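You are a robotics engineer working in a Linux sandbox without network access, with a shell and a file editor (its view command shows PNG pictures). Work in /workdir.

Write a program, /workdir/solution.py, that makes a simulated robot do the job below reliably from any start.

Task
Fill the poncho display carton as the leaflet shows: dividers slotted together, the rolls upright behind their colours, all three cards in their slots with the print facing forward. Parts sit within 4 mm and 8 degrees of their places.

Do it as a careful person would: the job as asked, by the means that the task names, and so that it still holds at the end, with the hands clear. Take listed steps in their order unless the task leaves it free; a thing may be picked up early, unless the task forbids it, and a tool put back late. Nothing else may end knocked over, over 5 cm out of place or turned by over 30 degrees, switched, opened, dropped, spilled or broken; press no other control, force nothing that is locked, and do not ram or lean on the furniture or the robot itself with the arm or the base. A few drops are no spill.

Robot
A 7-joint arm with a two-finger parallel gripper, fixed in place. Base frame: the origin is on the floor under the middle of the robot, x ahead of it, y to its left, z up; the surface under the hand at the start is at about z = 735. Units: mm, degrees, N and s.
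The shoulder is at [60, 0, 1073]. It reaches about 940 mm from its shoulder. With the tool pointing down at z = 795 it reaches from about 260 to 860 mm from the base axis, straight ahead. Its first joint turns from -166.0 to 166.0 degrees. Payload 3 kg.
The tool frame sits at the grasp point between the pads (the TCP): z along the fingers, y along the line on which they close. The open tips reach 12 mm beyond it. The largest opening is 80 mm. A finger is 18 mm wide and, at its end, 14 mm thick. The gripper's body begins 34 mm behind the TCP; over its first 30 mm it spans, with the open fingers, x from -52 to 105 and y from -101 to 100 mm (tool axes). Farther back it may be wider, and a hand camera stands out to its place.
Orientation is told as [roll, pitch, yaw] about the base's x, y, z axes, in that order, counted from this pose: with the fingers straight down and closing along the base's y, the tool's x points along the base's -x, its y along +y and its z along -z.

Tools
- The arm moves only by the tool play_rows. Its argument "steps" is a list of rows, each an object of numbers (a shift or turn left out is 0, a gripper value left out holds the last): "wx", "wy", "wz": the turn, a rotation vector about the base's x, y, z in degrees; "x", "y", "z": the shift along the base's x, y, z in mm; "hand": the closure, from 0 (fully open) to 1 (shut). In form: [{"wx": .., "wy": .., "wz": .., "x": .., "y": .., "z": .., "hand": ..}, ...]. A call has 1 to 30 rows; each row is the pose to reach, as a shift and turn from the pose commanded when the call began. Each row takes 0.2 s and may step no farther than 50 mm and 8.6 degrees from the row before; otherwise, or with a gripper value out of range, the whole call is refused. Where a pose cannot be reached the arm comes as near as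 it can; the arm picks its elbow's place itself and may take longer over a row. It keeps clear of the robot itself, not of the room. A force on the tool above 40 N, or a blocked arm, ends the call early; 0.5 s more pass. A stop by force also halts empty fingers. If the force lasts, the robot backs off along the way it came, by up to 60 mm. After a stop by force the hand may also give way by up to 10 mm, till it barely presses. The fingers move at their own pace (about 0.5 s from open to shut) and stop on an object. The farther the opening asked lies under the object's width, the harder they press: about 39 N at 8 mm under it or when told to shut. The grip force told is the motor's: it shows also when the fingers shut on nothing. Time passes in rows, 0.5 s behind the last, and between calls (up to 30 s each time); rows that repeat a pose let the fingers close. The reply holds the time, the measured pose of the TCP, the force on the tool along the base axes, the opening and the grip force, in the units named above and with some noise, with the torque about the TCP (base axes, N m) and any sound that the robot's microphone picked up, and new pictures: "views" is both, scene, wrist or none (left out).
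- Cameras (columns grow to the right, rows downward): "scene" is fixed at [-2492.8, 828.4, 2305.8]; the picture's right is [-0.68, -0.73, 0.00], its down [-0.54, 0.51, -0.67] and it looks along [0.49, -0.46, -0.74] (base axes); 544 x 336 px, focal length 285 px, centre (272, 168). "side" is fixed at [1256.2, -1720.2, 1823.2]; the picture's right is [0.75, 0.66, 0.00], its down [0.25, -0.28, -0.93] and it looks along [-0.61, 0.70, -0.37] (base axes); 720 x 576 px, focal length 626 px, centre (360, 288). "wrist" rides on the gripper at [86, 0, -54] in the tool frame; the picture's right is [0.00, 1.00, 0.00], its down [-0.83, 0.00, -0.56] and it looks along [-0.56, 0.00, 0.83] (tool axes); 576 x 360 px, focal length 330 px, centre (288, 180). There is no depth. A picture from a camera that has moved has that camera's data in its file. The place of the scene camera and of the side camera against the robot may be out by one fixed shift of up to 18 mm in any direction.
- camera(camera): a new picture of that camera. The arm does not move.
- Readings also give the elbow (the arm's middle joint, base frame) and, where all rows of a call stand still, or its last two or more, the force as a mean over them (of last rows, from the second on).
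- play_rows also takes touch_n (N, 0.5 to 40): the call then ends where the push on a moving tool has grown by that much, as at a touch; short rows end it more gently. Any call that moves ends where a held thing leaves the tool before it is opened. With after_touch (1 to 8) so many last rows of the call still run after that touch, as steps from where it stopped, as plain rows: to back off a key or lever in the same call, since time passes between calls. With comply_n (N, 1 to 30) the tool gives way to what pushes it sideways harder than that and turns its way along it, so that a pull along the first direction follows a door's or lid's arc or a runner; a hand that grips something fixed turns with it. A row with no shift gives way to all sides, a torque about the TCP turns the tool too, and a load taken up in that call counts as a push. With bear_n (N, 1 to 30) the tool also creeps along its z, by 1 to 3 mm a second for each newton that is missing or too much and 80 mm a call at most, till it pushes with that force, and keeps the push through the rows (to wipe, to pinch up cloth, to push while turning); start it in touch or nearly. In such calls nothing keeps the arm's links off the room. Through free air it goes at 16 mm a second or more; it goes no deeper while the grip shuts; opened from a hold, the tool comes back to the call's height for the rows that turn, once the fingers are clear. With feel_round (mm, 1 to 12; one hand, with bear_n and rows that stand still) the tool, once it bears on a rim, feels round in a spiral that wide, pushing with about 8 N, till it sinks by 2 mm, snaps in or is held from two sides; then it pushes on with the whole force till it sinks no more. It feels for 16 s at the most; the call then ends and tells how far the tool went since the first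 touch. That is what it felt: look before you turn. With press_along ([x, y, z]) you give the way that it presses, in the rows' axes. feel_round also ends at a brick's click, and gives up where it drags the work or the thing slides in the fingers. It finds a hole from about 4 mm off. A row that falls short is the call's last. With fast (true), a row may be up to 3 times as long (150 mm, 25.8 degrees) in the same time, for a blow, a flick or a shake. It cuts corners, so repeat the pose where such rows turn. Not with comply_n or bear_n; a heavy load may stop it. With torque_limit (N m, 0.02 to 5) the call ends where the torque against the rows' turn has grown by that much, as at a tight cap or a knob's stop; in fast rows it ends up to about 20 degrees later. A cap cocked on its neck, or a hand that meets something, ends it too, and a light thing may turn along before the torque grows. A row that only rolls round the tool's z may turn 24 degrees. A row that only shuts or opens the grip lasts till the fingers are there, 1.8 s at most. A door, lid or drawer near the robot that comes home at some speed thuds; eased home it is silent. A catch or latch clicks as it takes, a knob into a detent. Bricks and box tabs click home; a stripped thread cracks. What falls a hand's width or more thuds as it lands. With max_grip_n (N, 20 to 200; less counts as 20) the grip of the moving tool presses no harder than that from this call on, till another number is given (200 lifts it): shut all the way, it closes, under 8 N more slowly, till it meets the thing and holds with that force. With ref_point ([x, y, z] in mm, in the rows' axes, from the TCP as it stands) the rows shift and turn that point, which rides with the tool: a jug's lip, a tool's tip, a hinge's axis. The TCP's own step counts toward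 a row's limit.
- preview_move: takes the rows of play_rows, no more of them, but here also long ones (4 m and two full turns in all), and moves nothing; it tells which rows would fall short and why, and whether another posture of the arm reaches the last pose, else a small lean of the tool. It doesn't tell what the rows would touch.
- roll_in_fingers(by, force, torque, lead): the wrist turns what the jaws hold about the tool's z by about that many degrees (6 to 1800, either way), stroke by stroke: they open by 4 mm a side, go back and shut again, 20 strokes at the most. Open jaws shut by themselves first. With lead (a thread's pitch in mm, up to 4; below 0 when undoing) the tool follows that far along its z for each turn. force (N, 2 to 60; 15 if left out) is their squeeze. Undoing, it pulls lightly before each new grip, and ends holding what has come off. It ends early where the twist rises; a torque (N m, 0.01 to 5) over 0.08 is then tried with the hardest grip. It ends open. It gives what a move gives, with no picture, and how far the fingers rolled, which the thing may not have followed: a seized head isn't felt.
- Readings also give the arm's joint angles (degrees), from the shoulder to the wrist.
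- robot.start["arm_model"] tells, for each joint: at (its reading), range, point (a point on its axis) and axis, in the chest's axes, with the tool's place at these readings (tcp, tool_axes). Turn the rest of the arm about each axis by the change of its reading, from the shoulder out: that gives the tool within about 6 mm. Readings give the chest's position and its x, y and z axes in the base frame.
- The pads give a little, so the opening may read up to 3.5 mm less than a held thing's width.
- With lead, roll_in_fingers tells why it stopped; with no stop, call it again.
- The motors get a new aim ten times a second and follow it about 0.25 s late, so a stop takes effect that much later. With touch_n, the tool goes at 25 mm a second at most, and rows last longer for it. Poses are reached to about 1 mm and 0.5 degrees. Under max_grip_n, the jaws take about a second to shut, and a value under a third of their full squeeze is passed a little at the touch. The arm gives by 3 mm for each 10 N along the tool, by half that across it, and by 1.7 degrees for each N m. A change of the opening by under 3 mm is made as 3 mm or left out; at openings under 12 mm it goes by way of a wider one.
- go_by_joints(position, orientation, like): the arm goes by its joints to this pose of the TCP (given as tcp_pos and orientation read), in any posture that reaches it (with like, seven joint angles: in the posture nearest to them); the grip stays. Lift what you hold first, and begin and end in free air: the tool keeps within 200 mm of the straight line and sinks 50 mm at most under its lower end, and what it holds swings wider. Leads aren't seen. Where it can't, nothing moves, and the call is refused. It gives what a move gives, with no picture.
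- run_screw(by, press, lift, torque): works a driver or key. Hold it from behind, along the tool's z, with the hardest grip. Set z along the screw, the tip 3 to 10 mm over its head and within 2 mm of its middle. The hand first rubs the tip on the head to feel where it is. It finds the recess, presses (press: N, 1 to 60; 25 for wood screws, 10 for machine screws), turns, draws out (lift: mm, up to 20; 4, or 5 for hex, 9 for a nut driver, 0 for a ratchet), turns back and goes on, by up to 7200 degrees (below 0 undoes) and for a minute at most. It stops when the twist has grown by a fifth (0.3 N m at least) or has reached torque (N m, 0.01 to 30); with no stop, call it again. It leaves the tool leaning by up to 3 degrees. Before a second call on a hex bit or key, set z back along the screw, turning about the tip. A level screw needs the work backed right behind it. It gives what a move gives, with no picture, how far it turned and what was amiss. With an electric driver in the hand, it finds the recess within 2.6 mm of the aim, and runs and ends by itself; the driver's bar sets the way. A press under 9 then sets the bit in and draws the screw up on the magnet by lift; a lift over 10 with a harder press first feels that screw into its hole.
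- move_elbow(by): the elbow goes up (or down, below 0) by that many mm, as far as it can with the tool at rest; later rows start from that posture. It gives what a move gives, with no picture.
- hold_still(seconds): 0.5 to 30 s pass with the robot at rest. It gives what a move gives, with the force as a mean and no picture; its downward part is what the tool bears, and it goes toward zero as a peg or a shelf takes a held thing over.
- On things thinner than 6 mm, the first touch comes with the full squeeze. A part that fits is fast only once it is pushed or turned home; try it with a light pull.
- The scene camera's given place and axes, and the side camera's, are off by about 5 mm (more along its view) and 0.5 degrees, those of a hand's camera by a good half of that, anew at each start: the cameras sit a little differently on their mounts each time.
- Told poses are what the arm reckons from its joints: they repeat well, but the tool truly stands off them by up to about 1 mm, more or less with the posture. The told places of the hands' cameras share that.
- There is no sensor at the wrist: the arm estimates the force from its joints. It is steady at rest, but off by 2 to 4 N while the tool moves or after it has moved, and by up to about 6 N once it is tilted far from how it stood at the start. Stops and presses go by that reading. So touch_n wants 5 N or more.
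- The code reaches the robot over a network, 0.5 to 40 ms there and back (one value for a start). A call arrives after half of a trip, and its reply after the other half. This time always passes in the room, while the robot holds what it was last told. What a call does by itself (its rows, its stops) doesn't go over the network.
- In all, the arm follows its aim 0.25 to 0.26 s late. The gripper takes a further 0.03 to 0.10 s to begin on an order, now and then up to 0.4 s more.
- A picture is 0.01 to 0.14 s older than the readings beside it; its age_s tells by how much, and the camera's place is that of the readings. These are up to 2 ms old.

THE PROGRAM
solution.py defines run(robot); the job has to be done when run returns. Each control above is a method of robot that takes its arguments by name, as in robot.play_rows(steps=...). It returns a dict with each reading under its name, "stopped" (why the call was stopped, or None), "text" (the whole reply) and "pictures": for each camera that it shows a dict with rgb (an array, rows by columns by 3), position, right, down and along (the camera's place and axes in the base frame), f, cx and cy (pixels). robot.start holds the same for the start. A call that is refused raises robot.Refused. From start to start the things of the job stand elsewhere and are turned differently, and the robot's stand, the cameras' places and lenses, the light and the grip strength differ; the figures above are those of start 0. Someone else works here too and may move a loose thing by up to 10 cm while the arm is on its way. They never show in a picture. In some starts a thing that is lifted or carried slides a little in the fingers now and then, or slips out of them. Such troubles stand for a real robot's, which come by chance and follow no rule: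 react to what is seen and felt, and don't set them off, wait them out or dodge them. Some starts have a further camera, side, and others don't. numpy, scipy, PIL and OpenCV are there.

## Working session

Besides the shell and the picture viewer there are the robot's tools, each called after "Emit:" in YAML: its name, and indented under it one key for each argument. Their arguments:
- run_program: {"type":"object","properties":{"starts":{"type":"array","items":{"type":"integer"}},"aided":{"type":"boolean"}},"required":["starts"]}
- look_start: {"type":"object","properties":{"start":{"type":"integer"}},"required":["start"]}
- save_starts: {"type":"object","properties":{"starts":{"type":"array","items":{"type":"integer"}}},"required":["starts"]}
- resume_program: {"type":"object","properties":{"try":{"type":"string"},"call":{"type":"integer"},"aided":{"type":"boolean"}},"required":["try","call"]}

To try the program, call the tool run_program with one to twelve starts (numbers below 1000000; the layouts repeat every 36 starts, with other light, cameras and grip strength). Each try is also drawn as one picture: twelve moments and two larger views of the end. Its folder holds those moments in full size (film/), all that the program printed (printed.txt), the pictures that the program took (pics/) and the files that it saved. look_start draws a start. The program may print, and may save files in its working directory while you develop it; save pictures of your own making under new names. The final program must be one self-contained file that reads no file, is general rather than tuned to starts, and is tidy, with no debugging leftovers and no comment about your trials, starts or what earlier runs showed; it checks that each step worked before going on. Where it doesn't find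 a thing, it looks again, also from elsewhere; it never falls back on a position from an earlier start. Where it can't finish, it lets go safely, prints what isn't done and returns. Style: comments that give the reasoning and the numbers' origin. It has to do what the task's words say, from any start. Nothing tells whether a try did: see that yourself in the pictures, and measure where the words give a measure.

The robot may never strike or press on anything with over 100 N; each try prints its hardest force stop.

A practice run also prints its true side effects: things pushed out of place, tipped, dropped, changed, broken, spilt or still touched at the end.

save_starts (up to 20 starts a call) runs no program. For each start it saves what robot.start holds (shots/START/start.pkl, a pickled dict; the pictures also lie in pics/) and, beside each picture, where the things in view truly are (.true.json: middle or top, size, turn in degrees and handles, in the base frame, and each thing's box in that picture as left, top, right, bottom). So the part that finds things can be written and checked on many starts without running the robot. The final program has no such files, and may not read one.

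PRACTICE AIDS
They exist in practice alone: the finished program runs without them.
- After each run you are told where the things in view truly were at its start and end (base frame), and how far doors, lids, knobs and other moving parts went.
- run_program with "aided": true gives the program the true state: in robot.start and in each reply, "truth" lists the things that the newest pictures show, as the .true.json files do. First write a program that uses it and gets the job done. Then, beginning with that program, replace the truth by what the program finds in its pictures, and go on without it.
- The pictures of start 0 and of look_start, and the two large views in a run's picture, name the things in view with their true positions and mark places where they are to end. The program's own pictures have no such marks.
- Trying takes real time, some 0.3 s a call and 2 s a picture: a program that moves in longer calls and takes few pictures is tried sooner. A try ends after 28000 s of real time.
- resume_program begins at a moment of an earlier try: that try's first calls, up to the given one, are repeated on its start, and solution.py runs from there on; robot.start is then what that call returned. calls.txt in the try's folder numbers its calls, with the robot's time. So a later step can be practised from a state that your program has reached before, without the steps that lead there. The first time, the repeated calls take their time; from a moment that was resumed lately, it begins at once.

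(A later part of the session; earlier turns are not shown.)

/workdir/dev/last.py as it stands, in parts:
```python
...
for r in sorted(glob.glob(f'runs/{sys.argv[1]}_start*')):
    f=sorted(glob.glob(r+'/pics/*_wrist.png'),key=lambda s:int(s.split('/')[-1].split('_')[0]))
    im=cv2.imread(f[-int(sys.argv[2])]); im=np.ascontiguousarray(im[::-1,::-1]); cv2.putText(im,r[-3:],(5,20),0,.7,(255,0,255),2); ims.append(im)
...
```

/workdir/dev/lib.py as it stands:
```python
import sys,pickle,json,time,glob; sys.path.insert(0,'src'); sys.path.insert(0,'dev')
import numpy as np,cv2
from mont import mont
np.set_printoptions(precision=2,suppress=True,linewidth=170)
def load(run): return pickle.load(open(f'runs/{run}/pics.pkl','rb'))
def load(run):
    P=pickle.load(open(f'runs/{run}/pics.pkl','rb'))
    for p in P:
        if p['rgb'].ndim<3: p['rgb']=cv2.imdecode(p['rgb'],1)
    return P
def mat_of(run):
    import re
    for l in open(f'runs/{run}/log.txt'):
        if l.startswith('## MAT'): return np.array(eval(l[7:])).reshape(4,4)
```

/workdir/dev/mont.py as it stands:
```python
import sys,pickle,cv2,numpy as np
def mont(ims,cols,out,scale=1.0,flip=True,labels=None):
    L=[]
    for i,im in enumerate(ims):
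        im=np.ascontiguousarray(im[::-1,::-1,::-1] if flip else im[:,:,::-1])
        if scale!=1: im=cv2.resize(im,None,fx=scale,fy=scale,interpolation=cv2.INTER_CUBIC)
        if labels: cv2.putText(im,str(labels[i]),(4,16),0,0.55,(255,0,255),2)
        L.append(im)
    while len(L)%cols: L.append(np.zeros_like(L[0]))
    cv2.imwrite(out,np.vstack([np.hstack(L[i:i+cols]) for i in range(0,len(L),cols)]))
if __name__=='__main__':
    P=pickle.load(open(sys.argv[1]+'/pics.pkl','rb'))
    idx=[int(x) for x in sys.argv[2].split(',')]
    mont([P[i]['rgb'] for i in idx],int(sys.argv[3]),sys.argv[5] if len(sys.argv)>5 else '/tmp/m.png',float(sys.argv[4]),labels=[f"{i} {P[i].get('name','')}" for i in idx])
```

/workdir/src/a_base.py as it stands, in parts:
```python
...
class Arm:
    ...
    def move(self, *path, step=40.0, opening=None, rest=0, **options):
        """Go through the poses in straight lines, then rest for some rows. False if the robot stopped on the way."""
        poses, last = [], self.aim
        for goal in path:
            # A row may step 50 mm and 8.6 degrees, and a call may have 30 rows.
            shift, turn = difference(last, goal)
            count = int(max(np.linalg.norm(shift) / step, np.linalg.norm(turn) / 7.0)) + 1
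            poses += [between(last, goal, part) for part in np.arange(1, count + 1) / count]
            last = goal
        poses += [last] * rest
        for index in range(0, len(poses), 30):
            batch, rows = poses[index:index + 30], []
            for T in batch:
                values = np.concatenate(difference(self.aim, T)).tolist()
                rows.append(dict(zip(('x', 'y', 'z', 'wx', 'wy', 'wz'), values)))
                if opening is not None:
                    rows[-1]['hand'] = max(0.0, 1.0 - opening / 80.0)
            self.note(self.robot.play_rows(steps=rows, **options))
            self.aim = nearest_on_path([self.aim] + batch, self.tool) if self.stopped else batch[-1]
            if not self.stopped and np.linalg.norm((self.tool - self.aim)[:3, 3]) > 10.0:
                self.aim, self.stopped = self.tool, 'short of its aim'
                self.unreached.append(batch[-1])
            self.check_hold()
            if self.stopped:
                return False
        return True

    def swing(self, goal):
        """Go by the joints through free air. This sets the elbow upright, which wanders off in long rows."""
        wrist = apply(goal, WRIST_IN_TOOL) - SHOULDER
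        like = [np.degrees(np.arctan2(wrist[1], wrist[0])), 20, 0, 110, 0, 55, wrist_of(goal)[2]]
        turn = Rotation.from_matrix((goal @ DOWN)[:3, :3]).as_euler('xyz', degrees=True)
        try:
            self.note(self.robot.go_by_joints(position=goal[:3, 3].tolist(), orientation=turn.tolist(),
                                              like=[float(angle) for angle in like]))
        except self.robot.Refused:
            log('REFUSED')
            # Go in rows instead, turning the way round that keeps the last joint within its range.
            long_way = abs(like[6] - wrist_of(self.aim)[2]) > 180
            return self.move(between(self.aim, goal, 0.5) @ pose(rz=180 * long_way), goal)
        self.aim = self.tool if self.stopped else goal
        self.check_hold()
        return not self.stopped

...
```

Emit:
run_program:
  starts: [212,213,214,215,216,217,218,219,220,221,222,223]

```text
start 212: the program ran to its end; ended at 798 s after 431 calls; force stops 0; side effects: none; picture: runs/041_start212/film.png
truly, at the start (base frame, mm): long divider middle [460.0, 225.0, 774.0], turned -90.0 degrees; long divider middle [503.0, 225.0, 774.0], turned -90.0 degrees; short divider middle [546.0, 225.0, 774.0], turned -90.0 degrees; short divider middle [589.0, 225.0, 774.0], turned -90.0 degrees; short divider middle [632.0, 225.0, 774.0], turned -90.0 degrees; yellow poncho roll middle [472.0, -404.0, 796.0], turned -81.0 degrees; yellow poncho roll middle [636.0, -322.0, 796.0], turned -96.0 degrees; yellow poncho roll middle [472.0, -240.0, 796.0], turned -115.0 degrees; red poncho roll middle [554.0, -404.0, 796.0], turned -80.0 degrees; red poncho roll middle [718.0, -322.0, 796.0], turned -95.0 degrees; red poncho roll middle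 [554.0, -240.0, 796.0], turned -114.0 degrees; blue poncho roll middle [636.0, -404.0, 796.0], turned -79.0 degrees; blue poncho roll middle [472.0, -322.0, 796.0], turned -98.0 degrees; blue poncho roll middle [636.0, -240.0, 796.0], turned -113.0 degrees; green poncho roll middle [718.0, -404.0, 796.0], turned -78.0 degrees; green poncho roll middle [554.0, -322.0, 796.0], turned -97.0 degrees
truly, at the end (base frame, mm): long divider middle [641.0, -52.0, 778.0], turned -90.0 degrees; long divider middle [588.0, -52.0, 778.0], turned -90.0 degrees; short divider middle [614.0, 1.0, 778.0], turned 180.0 degrees; short divider middle [614.0, -52.0, 778.0], turned -180.0 degrees; short divider middle [615.0, -105.0, 778.0], turned -179.0 degrees; yellow poncho roll middle [614.0, 26.0, 800.0], turned -78.0 degrees; yellow poncho roll middle [560.0, 27.0, 800.0], turned -96.0 degrees; yellow poncho roll middle [666.0, 28.0, 800.0], turned -115.0 degrees; red poncho roll middle [614.0, -26.0, 800.0], turned -80.0 degrees; red poncho roll middle [561.0, -26.0, 800.0], turned -95.0 degrees; red poncho roll middle [667.0, -26.0, 800.0], turned -114.0 degrees; blue poncho roll middle [561.0, -79.0, 800.0], turned -78.0 degrees; blue poncho roll middle [668.0, -78.0, 800.0], turned -98.0 degrees; blue poncho roll middle [614.0, -79.0, 800.0], turned -113.0 degrees; green poncho roll middle [562.0, -133.0, 800.0], turned -78.0 degrees; green poncho roll middle [667.0, -132.0, 800.0], turned -97.0 degrees
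The carton is filled.

start 213: the program ran to its end; ended at 2362 s after 835 calls; force stops 0; side effects: poncho blue0 on the floor; picture: runs/041_start213/film.png
truly, at the start (base frame, mm): long divider middle [131.0, 590.0, 774.0], turned -45.0 degrees; long divider middle [161.0, 621.0, 774.0], turned -45.0 degrees; short divider middle [192.0, 651.0, 774.0], turned -45.0 degrees; short divider middle [222.0, 682.0, 774.0], turned -45.0 degrees; short divider middle [252.0, 712.0, 774.0], turned -45.0 degrees; yellow poncho roll middle [601.0, 153.0, 796.0], turned 143.0 degrees; yellow poncho roll middle [639.0, 315.0, 796.0], turned 84.0 degrees; yellow poncho roll middle [473.0, 261.0, 796.0], turned -45.0 degrees; red poncho roll middle [642.0, 212.0, 796.0], turned -35.0 degrees; red poncho roll middle [696.0, 370.0, 796.0], turned -152.0 degrees; red poncho roll middle [526.0, 328.0, 796.0], turned -69.0 degrees; blue poncho roll middle [702.0, 254.0, 796.0], turned 66.0 degrees; blue poncho roll middle [539.0, 212.0, 796.0], turned 46.0 degrees; blue poncho roll middle [584.0, 386.0, 796.0], turned -68.0 degrees; green poncho roll middle [758.0, 328.0, 796.0], turned -33.0 degrees; green poncho roll middle [584.0, 270.0, 796.0], turned -52.0 degrees
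truly, at the end (base frame, mm): long divider middle [455.0, 524.0, 778.0], turned -45.0 degrees; long divider middle [418.0, 486.0, 778.0], turned -45.0 degrees; short divider middle [399.0, 542.0, 778.0], turned -135.0 degrees; short divider middle [437.0, 505.0, 778.0], turned -135.0 degrees; short divider middle [474.0, 468.0, 778.0], turned -135.0 degrees; yellow poncho roll middle [380.0, 562.0, 800.0], turned 143.0 degrees; yellow poncho roll middle [343.0, 524.0, 800.0], turned 84.0 degrees; yellow poncho roll middle [417.0, 599.0, 800.0], turned -45.0 degrees; red poncho roll middle [417.0, 523.0, 800.0], turned -35.0 degrees; red poncho roll middle [381.0, 486.0, 800.0], turned -152.0 degrees; red poncho roll middle [455.0, 562.0, 800.0], turned -69.0 degrees; blue poncho roll middle [666.0, -478.0, 23.0], turned -6.0 degrees; blue poncho roll middle [493.0, 524.0, 800.0], turned 46.0 degrees; blue poncho roll middle [456.0, 486.0, 800.0], turned -68.0 degrees; green poncho roll middle [494.0, 449.0, 800.0], turned -33.0 degrees; green poncho roll middle [530.0, 487.0, 800.0], turned -53.0 degrees
Stopped: a roll has fallen where it cannot be found or taken.
Not done: front blue roll, header card, ONE SIZE card, NEW card.

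start 214: the program ran to its end; ended at 894 s after 481 calls; force stops 0; side effects: none; picture: runs/041_start214/film.png
truly, at the start (base frame, mm): long divider middle [460.0, 225.0, 774.0], turned -90.0 degrees; long divider middle [503.0, 225.0, 774.0], turned -90.0 degrees; short divider middle [546.0, 225.0, 774.0], turned -90.0 degrees; short divider middle [589.0, 225.0, 774.0], turned -90.0 degrees; short divider middle [632.0, 225.0, 774.0], turned -90.0 degrees; yellow poncho roll middle [472.0, -404.0, 796.0], turned -81.0 degrees; yellow poncho roll middle [636.0, -322.0, 796.0], turned -96.0 degrees; yellow poncho roll middle [472.0, -240.0, 796.0], turned -115.0 degrees; red poncho roll middle [554.0, -404.0, 796.0], turned -80.0 degrees; red poncho roll middle [718.0, -322.0, 796.0], turned -95.0 degrees; red poncho roll middle [559.0, -223.0, 796.0], turned -16.0 degrees; blue poncho roll middle [639.0, -390.0, 796.0], turned -82.0 degrees; blue poncho roll middle [472.0, -322.0, 796.0], turned -98.0 degrees; blue poncho roll middle [636.0, -240.0, 796.0], turned -113.0 degrees; green poncho roll middle [718.0, -404.0, 796.0], turned -78.0 degrees; green poncho roll middle [554.0, -322.0, 796.0], turned -97.0 degrees
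truly, at the end (base frame, mm): long divider middle [642.0, -53.0, 778.0], turned -91.0 degrees; long divider middle [589.0, -52.0, 778.0], turned -91.0 degrees; short divider middle [617.0, 0.0, 778.0], turned 179.0 degrees; short divider middle [616.0, -52.0, 778.0], turned 179.0 degrees; short divider middle [616.0, -105.0, 778.0], turned 179.0 degrees; yellow poncho roll middle [618.0, 27.0, 800.0], turned -82.0 degrees; yellow poncho roll middle [563.0, 28.0, 800.0], turned -97.0 degrees; yellow poncho roll middle [670.0, 25.0, 800.0], turned -116.0 degrees; red poncho roll middle [616.0, -26.0, 800.0], turned -80.0 degrees; red poncho roll middle [563.0, -26.0, 800.0], turned -96.0 degrees; red poncho roll middle [670.0, -27.0, 800.0], turned -17.0 degrees; blue poncho roll middle [562.0, -78.0, 800.0], turned -83.0 degrees; blue poncho roll middle [669.0, -80.0, 800.0], turned -99.0 degrees; blue poncho roll middle [616.0, -79.0, 800.0], turned -114.0 degrees; green poncho roll middle [561.0, -132.0, 800.0], turned -79.0 degrees; green poncho roll middle [668.0, -133.0, 800.0], turned -98.0 degrees
The carton is filled.

start 215: the program ran to its end; ended at 869 s after 467 calls; force stops 0; side effects: none; picture: runs/041_start215/film.png
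truly, at the start (base frame, mm): long divider middle [25.0, 626.0, 774.0], turned -45.0 degrees; long divider middle [55.0, 656.0, 774.0], turned -45.0 degrees; short divider middle [86.0, 687.0, 774.0], turned -45.0 degrees; short divider middle [116.0, 717.0, 774.0], turned -45.0 degrees; short divider middle [146.0, 747.0, 774.0], turned -45.0 degrees; yellow poncho roll middle [478.0, 189.0, 796.0], turned -36.0 degrees; yellow poncho roll middle [536.0, 363.0, 796.0], turned -51.0 degrees; yellow poncho roll middle [362.0, 305.0, 796.0], turned -70.0 degrees; red poncho roll middle [536.0, 247.0, 796.0], turned -35.0 degrees; red poncho roll middle [589.0, 405.0, 796.0], turned -35.0 degrees; red poncho roll middle [420.0, 363.0, 796.0], turned -69.0 degrees; blue poncho roll middle [594.0, 305.0, 796.0], turned -34.0 degrees; blue poncho roll middle [420.0, 247.0, 796.0], turned -53.0 degrees; blue poncho roll middle [478.0, 421.0, 796.0], turned -68.0 degrees; green poncho roll middle [652.0, 363.0, 796.0], turned -33.0 degrees; green poncho roll middle [478.0, 305.0, 796.0], turned -52.0 degrees
truly, at the end (base frame, mm): long divider middle [351.0, 559.0, 778.0], turned -45.0 degrees; long divider middle [314.0, 522.0, 778.0], turned -45.0 degrees; short divider middle [294.0, 578.0, 778.0], turned -135.0 degrees; short divider middle [332.0, 541.0, 778.0], turned -135.0 degrees; short divider middle [370.0, 504.0, 778.0], turned -134.0 degrees; yellow poncho roll middle [276.0, 596.0, 800.0], turned -36.0 degrees; yellow poncho roll middle [239.0, 559.0, 800.0], turned -36.0 degrees; yellow poncho roll middle [313.0, 635.0, 800.0], turned -70.0 degrees; red poncho roll middle [314.0, 559.0, 800.0], turned -35.0 degrees; red poncho roll middle [276.0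, 522.0, 800.0], turned -34.0 degrees; red poncho roll middle [350.0, 598.0, 800.0], turned -69.0 degrees; blue poncho roll middle [314.0, 484.0, 800.0], turned -34.0 degrees; blue poncho roll middle [389.0, 559.0, 800.0], turned -53.0 degrees; blue poncho roll middle [351.0, 522.0, 800.0], turned -68.0 degrees; green poncho roll middle [352.0, 448.0, 800.0], turned -33.0 degrees; green poncho roll middle [426.0, 523.0, 800.0], turned -52.0 degrees
The carton is filled.

start 216: the program ran to its end; ended at 801 s after 431 calls; force stops 0; side effects: none; picture: runs/041_start216/film.png
truly, at the start (base frame, mm): long divider middle [95.0, 555.0, 774.0], turned -45.0 degrees; long divider middle [126.0, 585.0, 774.0], turned -45.0 degrees; short divider middle [156.0, 616.0, 774.0], turned -45.0 degrees; short divider middle [187.0, 646.0, 774.0], turned -45.0 degrees; short divider middle [217.0, 677.0, 774.0], turned -45.0 degrees; yellow poncho roll middle [549.0, 119.0, 796.0], turned -36.0 degrees; yellow poncho roll middle [611.0, 281.0, 796.0], turned 65.0 degrees; yellow poncho roll middle [433.0, 235.0, 796.0], turned -70.0 degrees; red poncho roll middle [607.0, 177.0, 796.0], turned -35.0 degrees; red poncho roll middle [665.0, 351.0, 796.0], turned -50.0 degrees; red poncho roll middle [491.0, 293.0, 796.0], turned -69.0 degrees; blue poncho roll middle [665.0, 235.0, 796.0], turned -34.0 degrees; blue poncho roll middle [491.0, 177.0, 796.0], turned -53.0 degrees; blue poncho roll middle [549.0, 351.0, 796.0], turned -68.0 degrees; green poncho roll middle [722.0, 282.0, 796.0], turned 55.0 degrees; green poncho roll middle [549.0, 235.0, 796.0], turned -52.0 degrees
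truly, at the end (base frame, mm): long divider middle [420.0, 488.0, 778.0], turned -45.0 degrees; long divider middle [382.0, 451.0, 778.0], turned -45.0 degrees; short divider middle [364.0, 507.0, 778.0], turned -135.0 degrees; short divider middle [402.0, 469.0, 778.0], turned -135.0 degrees; short divider middle [438.0, 432.0, 778.0], turned -135.0 degrees; yellow poncho roll middle [345.0, 526.0, 800.0], turned -36.0 degrees; yellow poncho roll middle [306.0, 489.0, 800.0], turned 65.0 degrees; yellow poncho roll middle [383.0, 564.0, 800.0], turned -70.0 degrees; red poncho roll middle [383.0, 489.0, 800.0], turned -35.0 degrees; red poncho roll middle [345.0, 451.0, 800.0], turned -50.0 degrees; red poncho roll middle [420.0, 526.0, 800.0], turned -69.0 degrees; blue poncho roll middle [382.0, 414.0, 800.0], turned -34.0 degrees; blue poncho roll middle [457.0, 489.0, 800.0], turned -54.0 degrees; blue poncho roll middle [421.0, 451.0, 800.0], turned -68.0 degrees; green poncho roll middle [420.0, 376.0, 800.0], turned 56.0 degrees; green poncho roll middle [495.0, 451.0, 800.0], turned -52.0 degrees
The carton is filled.

start 217: the program ran to its end; ended at 1643 s after 643 calls; force stops 0; side effects: poncho red0 on the floor; picture: runs/041_start217/film.png
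truly, at the start (base frame, mm): long divider middle [95.0, 555.0, 774.0], turned -45.0 degrees; long divider middle [126.0, 585.0, 774.0], turned -45.0 degrees; short divider middle [156.0, 616.0, 774.0], turned -45.0 degrees; short divider middle [187.0, 646.0, 774.0], turned -45.0 degrees; short divider middle [217.0, 677.0, 774.0], turned -45.0 degrees; yellow poncho roll middle [549.0, 119.0, 796.0], turned -36.0 degrees; yellow poncho roll middle [607.0, 293.0, 796.0], turned -51.0 degrees; yellow poncho roll middle [433.0, 235.0, 796.0], turned -70.0 degrees; red poncho roll middle [613.0, 161.0, 796.0], turned 86.0 degrees; red poncho roll middle [665.0, 351.0, 796.0], turned -50.0 degrees; red poncho roll middle [491.0, 293.0, 796.0], turned -69.0 degrees; blue poncho roll middle [665.0, 235.0, 796.0], turned -34.0 degrees; blue poncho roll middle [491.0, 177.0, 796.0], turned -53.0 degrees; blue poncho roll middle [549.0, 351.0, 796.0], turned -68.0 degrees; green poncho roll middle [740.0, 286.0, 796.0], turned -80.0 degrees; green poncho roll middle [549.0, 235.0, 796.0], turned -52.0 degrees
truly, at the end (base frame, mm): long divider middle [417.0, 486.0, 778.0], turned -45.0 degrees; long divider middle [380.0, 448.0, 778.0], turned -45.0 degrees; short divider middle [362.0, 504.0, 778.0], turned -135.0 degrees; short divider middle [398.0, 467.0, 778.0], turned -134.0 degrees; short divider middle [436.0, 430.0, 778.0], turned -134.0 degrees; yellow poncho roll middle [343.0, 522.0, 800.0], turned -35.0 degrees; yellow poncho roll middle [305.0, 485.0, 800.0], turned -51.0 degrees; yellow poncho roll middle [380.0, 559.0, 800.0], turned -70.0 degrees; red poncho roll middle [751.0, -56.0, 43.0], turned 25.0 degrees; red poncho roll middle [380.0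, 485.0, 800.0], turned -50.0 degrees; red poncho roll middle [418.0, 523.0, 800.0], turned -69.0 degrees; blue poncho roll middle [380.0, 410.0, 800.0], turned -34.0 degrees; blue poncho roll middle [455.0, 486.0, 800.0], turned -53.0 degrees; blue poncho roll middle [418.0, 448.0, 800.0], turned -68.0 degrees; green poncho roll middle [418.0, 373.0, 800.0], turned -80.0 degrees; green poncho roll middle [493.0, 449.0, 800.0], turned -52.0 degrees
Stopped: a roll has fallen where it cannot be found or taken.
Not done: front red roll, header card, ONE SIZE card, NEW card.

start 218: the program ran to its end; ended at 759 s after 409 calls; force stops 0; side effects: none; picture: runs/041_start218/film.png
truly, at the start (base frame, mm): long divider middle [131.0, 590.0, 774.0], turned -45.0 degrees; long divider middle [161.0, 621.0, 774.0], turned -45.0 degrees; short divider middle [192.0, 651.0, 774.0], turned -45.0 degrees; short divider middle [222.0, 682.0, 774.0], turned -45.0 degrees; short divider middle [252.0, 712.0, 774.0], turned -45.0 degrees; yellow poncho roll middle [584.0, 154.0, 796.0], turned -36.0 degrees; yellow poncho roll middle [642.0, 328.0, 796.0], turned -51.0 degrees; yellow poncho roll middle [468.0, 270.0, 796.0], turned -70.0 degrees; red poncho roll middle [642.0, 212.0, 796.0], turned -35.0 degrees; red poncho roll middle [700.0, 386.0, 796.0], turned -50.0 degrees; red poncho roll middle [526.0, 328.0, 796.0], turned -69.0 degrees; blue poncho roll middle [700.0, 270.0, 796.0], turned -34.0 degrees; blue poncho roll middle [526.0, 212.0, 796.0], turned -53.0 degrees; blue poncho roll middle [584.0, 386.0, 796.0], turned -68.0 degrees; green poncho roll middle [745.0, 327.0, 796.0], turned -38.0 degrees; green poncho roll middle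 [584.0, 270.0, 796.0], turned -52.0 degrees
truly, at the end (base frame, mm): long divider middle [456.0, 522.0, 778.0], turned -46.0 degrees; long divider middle [418.0, 485.0, 778.0], turned -46.0 degrees; short divider middle [401.0, 541.0, 778.0], turned -136.0 degrees; short divider middle [438.0, 503.0, 778.0], turned -135.0 degrees; short divider middle [474.0, 465.0, 778.0], turned -136.0 degrees; yellow poncho roll middle [382.0, 561.0, 800.0], turned -36.0 degrees; yellow poncho roll middle [343.0, 524.0, 800.0], turned -52.0 degrees; yellow poncho roll middle [419.0, 598.0, 800.0], turned -71.0 degrees; red poncho roll middle [419.0, 523.0, 800.0], turned -35.0 degrees; red poncho roll middle [381.0, 486.0, 800.0], turned -51.0 degrees; red poncho roll middle [457.0, 560.0, 800.0], turned -70.0 degrees; blue poncho roll middle [419.0, 447.0, 800.0], turned -35.0 degrees; blue poncho roll middle [494.0, 522.0, 800.0], turned -53.0 degrees; blue poncho roll middle [456.0, 485.0, 800.0], turned -68.0 degrees; green poncho roll middle [455.0, 410.0, 800.0], turned -39.0 degrees; green poncho roll middle [531.0, 484.0, 800.0], turned -53.0 degrees
The carton is filled.

start 219: the program ran to its end; ended at 777 s after 415 calls; force stops 0; side effects: none; picture: runs/041_start219/film.png
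truly, at the start (base frame, mm): long divider middle [131.0, 590.0, 774.0], turned -45.0 degrees; long divider middle [161.0, 621.0, 774.0], turned -45.0 degrees; short divider middle [192.0, 651.0, 774.0], turned -45.0 degrees; short divider middle [222.0, 682.0, 774.0], turned -45.0 degrees; short divider middle [252.0, 712.0, 774.0], turned -45.0 degrees; yellow poncho roll middle [589.0, 163.0, 796.0], turned -40.0 degrees; yellow poncho roll middle [652.0, 321.0, 796.0], turned -15.0 degrees; yellow poncho roll middle [468.0, 270.0, 796.0], turned -70.0 degrees; red poncho roll middle [642.0, 212.0, 796.0], turned -35.0 degrees; red poncho roll middle [700.0, 386.0, 796.0], turned -50.0 degrees; red poncho roll middle [526.0, 328.0, 796.0], turned -69.0 degrees; blue poncho roll middle [700.0, 270.0, 796.0], turned -34.0 degrees; blue poncho roll middle [526.0, 212.0, 796.0], turned -53.0 degrees; blue poncho roll middle [576.0, 397.0, 796.0], turned 99.0 degrees; green poncho roll middle [758.0, 328.0, 796.0], turned -33.0 degrees; green poncho roll middle [584.0, 270.0, 796.0], turned -52.0 degrees
truly, at the end (base frame, mm): long divider middle [453.0, 522.0, 778.0], turned -45.0 degrees; long divider middle [415.0, 484.0, 778.0], turned -45.0 degrees; short divider middle [397.0, 540.0, 778.0], turned -136.0 degrees; short divider middle [434.0, 503.0, 778.0], turned -135.0 degrees; short divider middle [471.0, 466.0, 778.0], turned -135.0 degrees; yellow poncho roll middle [379.0, 559.0, 800.0], turned -40.0 degrees; yellow poncho roll middle [341.0, 522.0, 800.0], turned -15.0 degrees; yellow poncho roll middle [417.0, 596.0, 800.0], turned -70.0 degrees; red poncho roll middle [415.0, 522.0, 800.0], turned -35.0 degrees; red poncho roll middle [379.0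, 485.0, 800.0], turned -50.0 degrees; red poncho roll middle [453.0, 559.0, 800.0], turned -69.0 degrees; blue poncho roll middle [415.0, 447.0, 800.0], turned -34.0 degrees; blue poncho roll middle [491.0, 521.0, 800.0], turned -53.0 degrees; blue poncho roll middle [452.0, 485.0, 800.0], turned 99.0 degrees; green poncho roll middle [452.0, 409.0, 800.0], turned -34.0 degrees; green poncho roll middle [527.0, 485.0, 800.0], turned -52.0 degrees
The carton is filled.

start 220: the program ran to its end; ended at 822 s after 436 calls; force stops 0; side effects: none; picture: runs/041_start220/film.png
truly, at the start (base frame, mm): long divider middle [166.0, 555.0, 774.0], turned -45.0 degrees; long divider middle [197.0, 585.0, 774.0], turned -45.0 degrees; short divider middle [227.0, 616.0, 774.0], turned -45.0 degrees; short divider middle [257.0, 646.0, 774.0], turned -45.0 degrees; short divider middle [288.0, 677.0, 774.0], turned -45.0 degrees; yellow poncho roll middle [619.0, 119.0, 796.0], turned -36.0 degrees; yellow poncho roll middle [677.0, 293.0, 796.0], turned -51.0 degrees; yellow poncho roll middle [503.0, 235.0, 796.0], turned -70.0 degrees; red poncho roll middle [693.0, 178.0, 796.0], turned -67.0 degrees; red poncho roll middle [729.0, 339.0, 796.0], turned 9.0 degrees; red poncho roll middle [561.0, 293.0, 796.0], turned -69.0 degrees; blue poncho roll middle [735.0, 235.0, 796.0], turned -34.0 degrees; blue poncho roll middle [561.0, 177.0, 796.0], turned -53.0 degrees; blue poncho roll middle [619.0, 351.0, 796.0], turned -68.0 degrees; green poncho roll middle [793.0, 293.0, 796.0], turned -33.0 degrees; green poncho roll middle [619.0, 235.0, 796.0], turned -52.0 degrees
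truly, at the end (base frame, mm): long divider middle [490.0, 488.0, 778.0], turned -45.0 degrees; long divider middle [453.0, 450.0, 778.0], turned -45.0 degrees; short divider middle [434.0, 507.0, 778.0], turned -135.0 degrees; short divider middle [471.0, 469.0, 778.0], turned -135.0 degrees; short divider middle [508.0, 432.0, 778.0], turned -135.0 degrees; yellow poncho roll middle [415.0, 525.0, 800.0], turned -36.0 degrees; yellow poncho roll middle [378.0, 488.0, 800.0], turned -51.0 degrees; yellow poncho roll middle [452.0, 563.0, 800.0], turned -70.0 degrees; red poncho roll middle [453.0, 488.0, 800.0], turned -67.0 degrees; red poncho roll middle [415.0, 450.0, 800.0], turned 10.0 degrees; red poncho roll middle [489.0, 526.0, 800.0], turned -69.0 degrees; blue poncho roll middle [453.0, 414.0, 800.0], turned -34.0 degrees; blue poncho roll middle [528.0, 488.0, 800.0], turned -53.0 degrees; blue poncho roll middle [490.0, 451.0, 800.0], turned -68.0 degrees; green poncho roll middle [491.0, 376.0, 800.0], turned -33.0 degrees; green poncho roll middle [565.0, 451.0, 800.0], turned -52.0 degrees
The carton is filled.

start 221: the program ran to its end; ended at 875 s after 473 calls; force stops 0; side effects: none; picture: runs/041_start221/film.png
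truly, at the start (base frame, mm): long divider middle [166.0, 555.0, 774.0], turned -45.0 degrees; long divider middle [197.0, 585.0, 774.0], turned -45.0 degrees; short divider middle [227.0, 616.0, 774.0], turned -45.0 degrees; short divider middle [257.0, 646.0, 774.0], turned -45.0 degrees; short divider middle [288.0, 677.0, 774.0], turned -45.0 degrees; yellow poncho roll middle [619.0, 119.0, 796.0], turned -36.0 degrees; yellow poncho roll middle [677.0, 293.0, 796.0], turned -51.0 degrees; yellow poncho roll middle [484.0, 244.0, 796.0], turned -151.0 degrees; red poncho roll middle [677.0, 177.0, 796.0], turned -35.0 degrees; red poncho roll middle [735.0, 351.0, 796.0], turned -50.0 degrees; red poncho roll middle [561.0, 293.0, 796.0], turned -69.0 degrees; blue poncho roll middle [735.0, 235.0, 796.0], turned -34.0 degrees; blue poncho roll middle [571.0, 182.0, 796.0], turned 123.0 degrees; blue poncho roll middle [619.0, 351.0, 796.0], turned -68.0 degrees; green poncho roll middle [793.0, 293.0, 796.0], turned -33.0 degrees; green poncho roll middle [619.0, 235.0, 796.0], turned -52.0 degrees
truly, at the end (base frame, mm): long divider middle [490.0, 488.0, 778.0], turned -45.0 degrees; long divider middle [453.0, 450.0, 778.0], turned -45.0 degrees; short divider middle [434.0, 506.0, 778.0], turned -135.0 degrees; short divider middle [471.0, 469.0, 778.0], turned -135.0 degrees; short divider middle [509.0, 432.0, 778.0], turned -134.0 degrees; yellow poncho roll middle [416.0, 524.0, 800.0], turned -36.0 degrees; yellow poncho roll middle [378.0, 486.0, 800.0], turned -51.0 degrees; yellow poncho roll middle [452.0, 562.0, 800.0], turned -150.0 degrees; red poncho roll middle [453.0, 487.0, 800.0], turned -34.0 degrees; red poncho roll middle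 [416.0, 450.0, 800.0], turned -53.0 degrees; red poncho roll middle [490.0, 526.0, 800.0], turned -68.0 degrees; blue poncho roll middle [454.0, 413.0, 800.0], turned -33.0 degrees; blue poncho roll middle [528.0, 487.0, 800.0], turned 124.0 degrees; blue poncho roll middle [490.0, 450.0, 800.0], turned -68.0 degrees; green poncho roll middle [491.0, 375.0, 800.0], turned -33.0 degrees; green poncho roll middle [565.0, 451.0, 800.0], turned -52.0 degrees
The carton is filled.

start 222: the program ran to its end; ended at 786 s after 417 calls; force stops 0; side effects: none; picture: runs/041_start222/film.png
truly, at the start (base frame, mm): long divider middle [60.0, 520.0, 774.0], turned -45.0 degrees; long divider middle [91.0, 550.0, 774.0], turned -45.0 degrees; short divider middle [121.0, 581.0, 774.0], turned -45.0 degrees; short divider middle [151.0, 611.0, 774.0], turned -45.0 degrees; short divider middle [182.0, 641.0, 774.0], turned -45.0 degrees; yellow poncho roll middle [513.0, 83.0, 796.0], turned -36.0 degrees; yellow poncho roll middle [571.0, 257.0, 796.0], turned -51.0 degrees; yellow poncho roll middle [386.0, 205.0, 796.0], turned -39.0 degrees; red poncho roll middle [571.0, 141.0, 796.0], turned -35.0 degrees; red poncho roll middle [629.0, 315.0, 796.0], turned -50.0 degrees; red poncho roll middle [455.0, 257.0, 796.0], turned -69.0 degrees; blue poncho roll middle [629.0, 199.0, 796.0], turned -34.0 degrees; blue poncho roll middle [455.0, 141.0, 796.0], turned -53.0 degrees; blue poncho roll middle [513.0, 315.0, 796.0], turned -68.0 degrees; green poncho roll middle [687.0, 257.0, 796.0], turned -33.0 degrees; green poncho roll middle [513.0, 199.0, 796.0], turned -52.0 degrees
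truly, at the end (base frame, mm): long divider middle [385.0, 451.0, 778.0], turned -45.0 degrees; long divider middle [347.0, 414.0, 778.0], turned -45.0 degrees; short divider middle [329.0, 470.0, 778.0], turned -135.0 degrees; short divider middle [366.0, 433.0, 778.0], turned -135.0 degrees; short divider middle [403.0, 395.0, 778.0], turned -135.0 degrees; yellow poncho roll middle [310.0, 488.0, 800.0], turned -36.0 degrees; yellow poncho roll middle [273.0, 451.0, 800.0], turned -51.0 degrees; yellow poncho roll middle [348.0, 525.0, 800.0], turned -38.0 degrees; red poncho roll middle [348.0, 451.0, 800.0], turned -35.0 degrees; red poncho roll middle [310.0, 414.0, 800.0], turned -50.0 degrees; red poncho roll middle [385.0, 488.0, 800.0], turned -69.0 degrees; blue poncho roll middle [347.0, 376.0, 800.0], turned -34.0 degrees; blue poncho roll middle [422.0, 451.0, 800.0], turned -53.0 degrees; blue poncho roll middle [385.0, 413.0, 800.0], turned -68.0 degrees; green poncho roll middle [384.0, 339.0, 800.0], turned -33.0 degrees; green poncho roll middle [460.0, 413.0, 800.0], turned -52.0 degrees
The carton is filled.

start 223: the program ran to its end; ended at 999 s after 537 calls; force stops 0; side effects: none; picture: runs/041_start223/film.png
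truly, at the start (base frame, mm): long divider middle [202.0, 590.0, 774.0], turned -45.0 degrees; long divider middle [232.0, 621.0, 774.0], turned -45.0 degrees; short divider middle [262.0, 651.0, 774.0], turned -45.0 degrees; short divider middle [293.0, 682.0, 774.0], turned -45.0 degrees; short divider middle [323.0, 712.0, 774.0], turned -45.0 degrees; yellow poncho roll middle [655.0, 154.0, 796.0], turned -36.0 degrees; yellow poncho roll middle [713.0, 328.0, 796.0], turned -51.0 degrees; yellow poncho roll middle [539.0, 270.0, 796.0], turned -70.0 degrees; red poncho roll middle [713.0, 212.0, 796.0], turned -35.0 degrees; red poncho roll middle [761.0, 376.0, 796.0], turned 26.0 degrees; red poncho roll middle [597.0, 328.0, 796.0], turned -69.0 degrees; blue poncho roll middle [775.0, 259.0, 796.0], turned -117.0 degrees; blue poncho roll middle [605.0, 219.0, 796.0], turned 37.0 degrees; blue poncho roll middle [655.0, 386.0, 796.0], turned -68.0 degrees; green poncho roll middle [840.0, 338.0, 796.0], turned -71.0 degrees; green poncho roll middle [655.0, 270.0, 796.0], turned -52.0 degrees
truly, at the end (base frame, mm): long divider middle [524.0, 522.0, 778.0], turned -45.0 degrees; long divider middle [487.0, 484.0, 778.0], turned -45.0 degrees; short divider middle [468.0, 541.0, 778.0], turned -135.0 degrees; short divider middle [506.0, 503.0, 778.0], turned -135.0 degrees; short divider middle [542.0, 466.0, 778.0], turned -135.0 degrees; yellow poncho roll middle [449.0, 560.0, 800.0], turned -36.0 degrees; yellow poncho roll middle [411.0, 523.0, 800.0], turned -51.0 degrees; yellow poncho roll middle [487.0, 597.0, 800.0], turned -70.0 degrees; red poncho roll middle [486.0, 522.0, 800.0], turned -35.0 degrees; red poncho roll middle [449.0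, 485.0, 800.0], turned 27.0 degrees; red poncho roll middle [524.0, 560.0, 800.0], turned -69.0 degrees; blue poncho roll middle [486.0, 447.0, 800.0], turned -117.0 degrees; blue poncho roll middle [561.0, 522.0, 800.0], turned 37.0 degrees; blue poncho roll middle [523.0, 485.0, 800.0], turned -68.0 degrees; green poncho roll middle [524.0, 410.0, 800.0], turned -71.0 degrees; green poncho roll middle [599.0, 484.0, 800.0], turned -52.0 degrees
The carton is filled.
```

View /workdir/runs/041_start217/film.png

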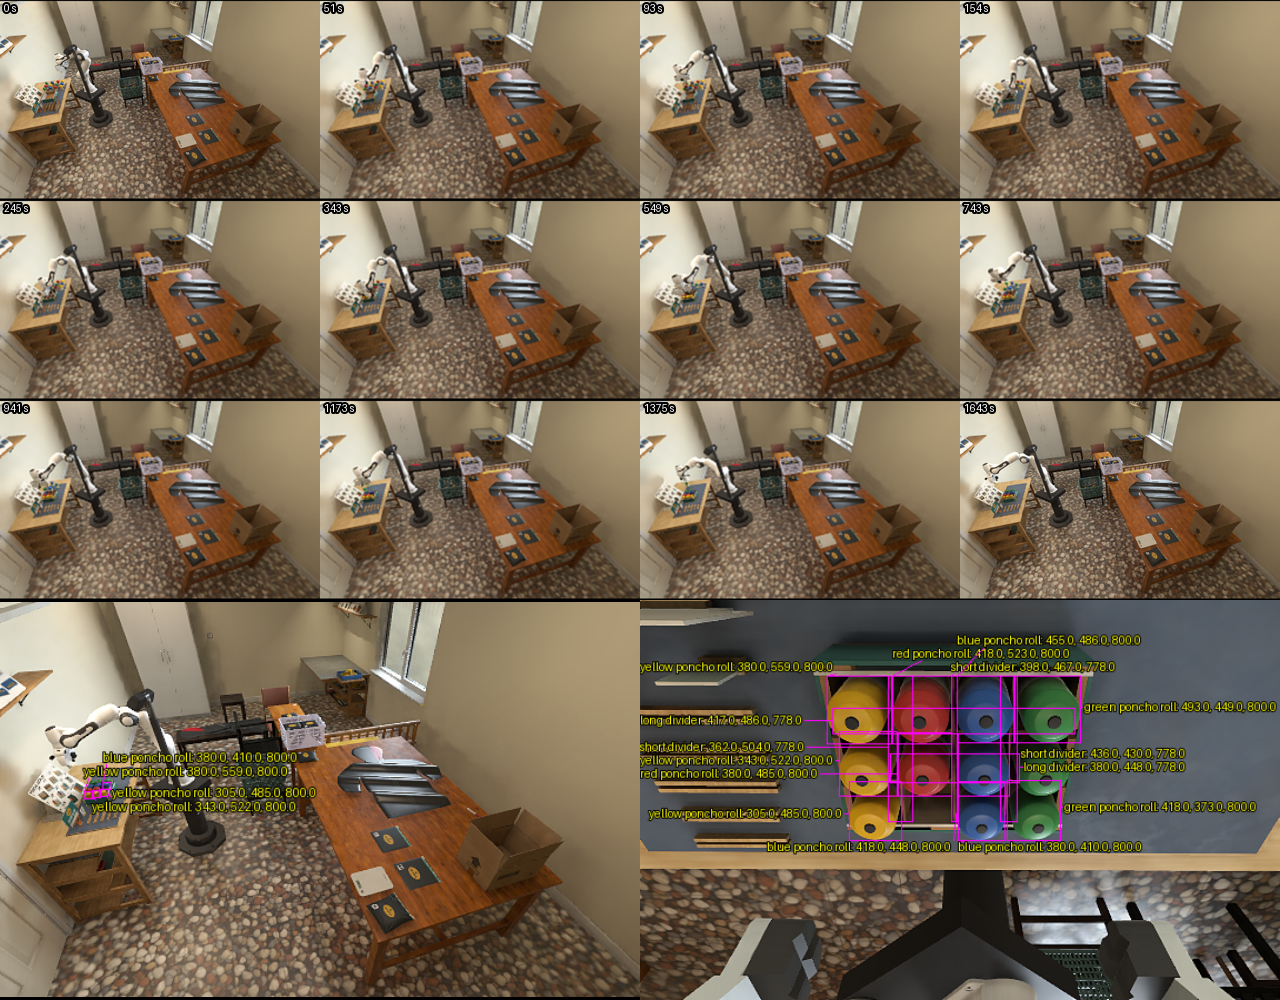

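```bash
cd /workdir; ls runs/041_start217/pics | grep png | tr '\n' ' ' | sed 's/_wrist.png//g'; echo; ls runs/041_start213/pics | grep png | tr '\n' ' '| sed 's/_wrist.png//g'; cat runs/041_start217/pics/$(ls runs/041_start217/pics | grep json | sed -n 30p); sed -n 195,270p runs/041_start217/calls.txt | tr '\n' ';' | sed 's/play_rows/r/g; s/go_by_joints/J/g'
```

```text
000_scene.png 000_side.png 000 001 003 006 009 012 014 017 020 023 026 028 032 034 037 041 053 070 082 097 109 122 134 148 159 173 180 191 198 208 215 225 233 243 253 256 258 260 262 264 266 269 271 273 275 277 279 282 284 286 289 291 293 295 297 300 302 304 306 308 310 312 314 317 319 322 324 326 328 330 335 343 352 360 369 381 383 385 387 389 391 393 395 397 399 401 404 406 408 410 412 414 416 419 421 423 425 427 430 432 434 436 438 440 442 444 447 449 451 453 455 460 468 477 484 494 501 510 520 522 524 526 529 531 533 535 537 539 541 543 545 547 549 551 554 556 558 560 562 564 566 568 570 572 575 577 579 581 583 585 587 589 591 594 598 606 615 623 631 633 635 637 639 641 643 645 647 649 651 653 655 658 660 662 664 666 668 670 672 674 676 679 681 683 685 687 689 691 693 695 697 699 701 704 
000_scene.png 000_side.png 000 001 003 006 009 012 015 018 020 023 026 028 032 034 037 041 054 070 083 098 110 124 135 149 160 180 188 198 205 215 223 233 240 250 257 267 274 284 291 301 308 318 328 330 333 335 337 339 341 343 345 348 350 352 354 356 358 360 363 365 367 369 371 374 376 378 380 382 384 386 388 390 393 396 398 400 402 404 409 417 426 437 439 441 443 445 447 449 451 453 455 458 460 462 464 466 468 470 473 475 477 479 481 483 485 488 490 492 494 496 498 500 503 505 507 509 511 513 516 518 520 522 526 535 543 545 547 549 551 553 555 557 559 561 563 566 568 570 572 574 576 578 580 582 584 587 589 591 593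 595 597 599 601 603 605 608 610 612 614 616 618 620 622 624 626 639 641 643 645 647 649 651 653 655 657 659 661 664 666 668 670 672 674 676 678 680 682 684 687 689 691 693 695 697 699 701 703 705 707 709 711 714 716 718 720 722 738 740 743 745 747 749 751 753 755 757 759 761 763 765 767 769 771 773 775 777 779 782 784 786 788 790 792 794 796 798 800 802 804 806 808 810 815 823 831 833 835 837 839 841 843 845 847 849 851 853 855 857 859 861 864 866 868 870 872 874 876 878 880 882 884 886 888 890 892 894 897 899 901 903 {"position": [547.8, 33.0, 963.2], "right": [-1.0, -0.0011, 0.0032], "down": [0.0009, 0.8286, 0.5598], "along": [-0.0033, 0.5598, -0.8286], "f": 329.6, "cx": 288.0, "cy": 180.0, "age_s": 0.067}195 390.4 s r;196 392.6 s r;197 396.6 s r;198 397.5 s r;199 398.8 s r;200 399.7 s r;201 400.8 s r;202 403.2 s J;203 407.2 s r;204 408.1 s r;205 409.0 s r;206 411.2 s r;207 412.6 s r;208 413.7 s r;209 415.0 s r;210 415.9 s r;211 418.0 s r;212 419.1 s r;213 421.4 s J;214 422.3 s r;215 424.8 s J;216 425.6 s r;217 427.9 s J;218 429.6 s r;219 432.1 s J;220 433.1 s r;221 436.2 s J;222 437.1 s r;223 439.6 s J;224 440.5 s r;225 444.7 s J;226 445.6 s r;227 448.6 s J;228 449.6 s r;229 451.9 s J;230 452.8 s r;231 455.9 s J;232 456.8 s r;233 459.1 s J;234 460.0 s r;235 467.5 s J;236 468.4 s r;237 471.3 s J;238 472.2 s r;239 474.6 s J;240 475.5 s r;241 478.6 s J;242 479.5 s r;243 482.0 s J;244 482.9 s r;245 504.4 s J;246 505.3 s r;247 508.0 s J;248 508.9 s r;249 511.5 s J;250 512.4 s r;251 515.4 s J;252 516.3 s r;253 518.9 s J;254 519.8 s r;255 548.8 s J;256 549.7 s r;257 552.0 s J;258 552.9 s r;259 555.5 s J;260 556.4 s r;261 559.5 s J;262 560.4 s r;263 563.0 s J;264 563.9 s r;265 569.6 s J;266 570.5 s r;267 573.5 s J;268 574.4 s r;269 576.7 s J;270 577.6 s r;
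```

```bash
cd /workdir && cat > dev/pm.py <<'E'
import sys; sys.path.insert(0,'dev')
from lib import *
# usage: pm.py cols scale run:n,n,...   (pictures of a final-build run, by file number)
ims=[];lab=[]
for a in sys.argv[3:]:
    run,idx=a.split(':')
    for n in idx.split(','):
        ims.append(cv2.imread(f'runs/{run}/pics/{int(n):03d}_wrist.png')[...,::-1].copy()); lab.append(f"{run.split('start')[1]}/{n}")
mont(ims,int(sys.argv[1]),'/tmp/m.png',float(sys.argv[2]),labels=lab)
E
python3 dev/pm.py 3 1 041_start217:233,243,253,256,258,260 041_start213:301,308,318,328,330,333; sed -n 283,300p runs/041_start213/calls.txt | tr '\n' ';' | sed 's/play_rows/r/g; s/go_by_joints/J/g'
```

```text
283 548.3 s J;284 549.2 s r;285 551.7 s J;286 552.7 s r;287 554.6 s J;288 555.5 s r;289 558.2 s J;290 559.1 s r;291 562.3 s J;292 563.2 s r;293 565.9 s J;294 566.8 s r;295 571.1 s J;296 572.1 s r;297 575.1 s J;298 576.0 s r;299 578.7 s J;300 579.6 s r;
```

View /tmp/m.png

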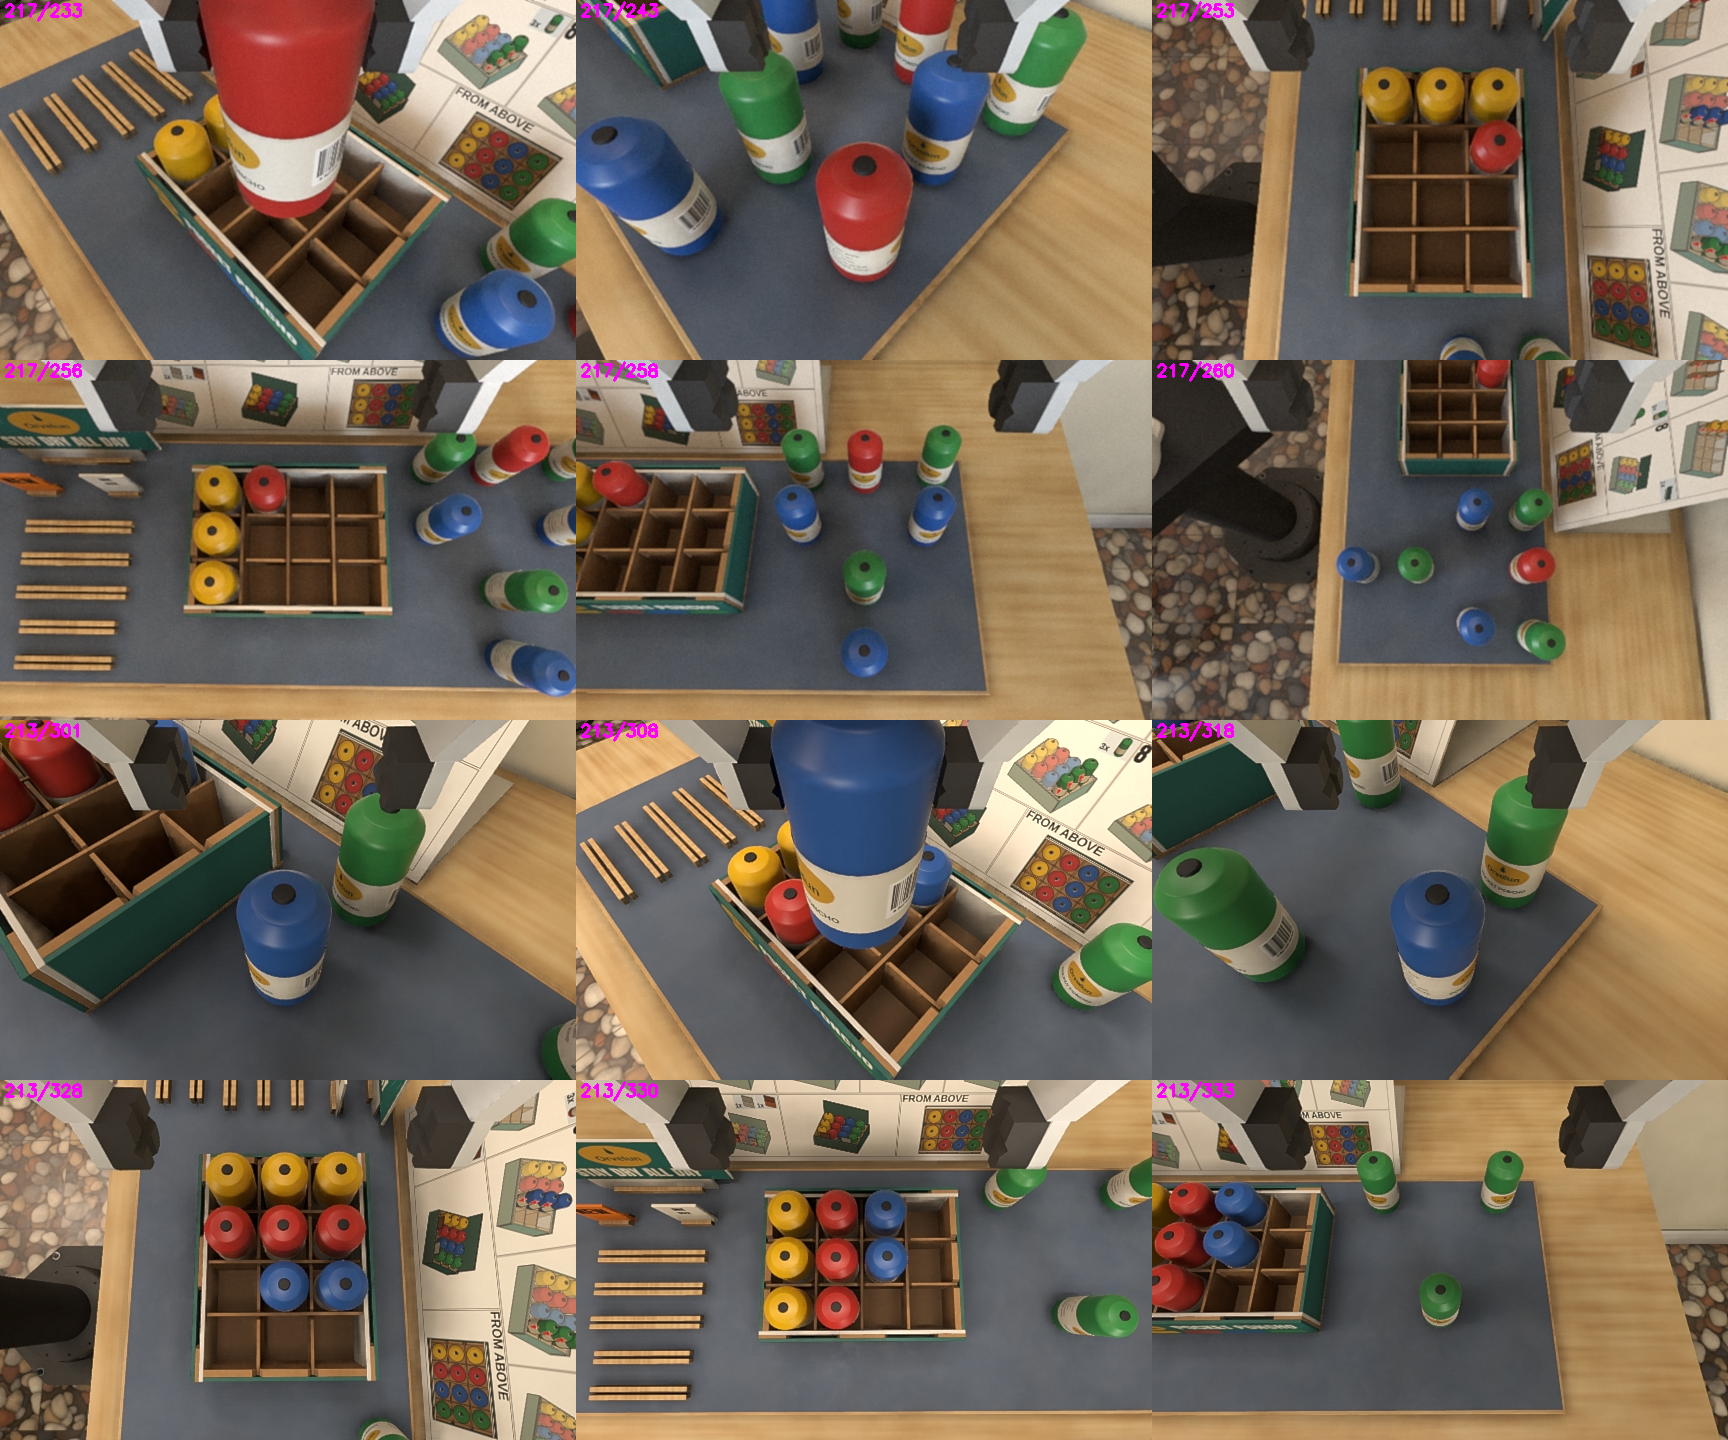

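```bash
cd /workdir && cat > solution.py <<'E'
import numpy as np
def show(r, tag):
    t = [x for x in r.get('truth') or [] if 'red' in x['name']]
    print(tag, r.get('time_s'), r.get('tcp_pos'), r.get('gripper_width'), r.get('stopped'), [(x['centre'], x['tilt']) for x in t if x['centre'][1] < 300])
def run(robot):
    show(robot.start, 'start')
    r = robot.play_rows(steps=[dict(z=122 * k / 4) for k in range(1, 5)])
    show(r, 'rise')
    for i in range(8):
        r = robot.camera(camera='side'); show(r, i)
        robot.play_rows(steps=[{}]) if i > 4 else 0
E
sed -n 304,312p runs/041_start213/calls.txt >/dev/null; sed -n 255,282p runs/041_start213/calls.txt | tr '\n' ';' | sed 's/play_rows/r/g; s/go_by_joints/J/g'
```

```text
255 502.0 s r;256 504.1 s J;257 508.1 s r;258 509.0 s r;259 509.9 s r;260 512.1 s r;261 513.6 s r;262 514.7 s r;263 516.0 s r;264 517.4 s J;265 518.3 s r;266 520.3 s r;267 524.4 s r;268 525.4 s r;269 526.7 s r;270 527.6 s r;271 528.7 s r;272 530.6 s J;273 533.8 s r;274 534.7 s r;275 535.6 s r;276 537.8 s r;277 539.3 s r;278 540.4 s r;279 541.8 s r;280 542.8 s r;281 544.9 s r;282 546.0 s r;
```

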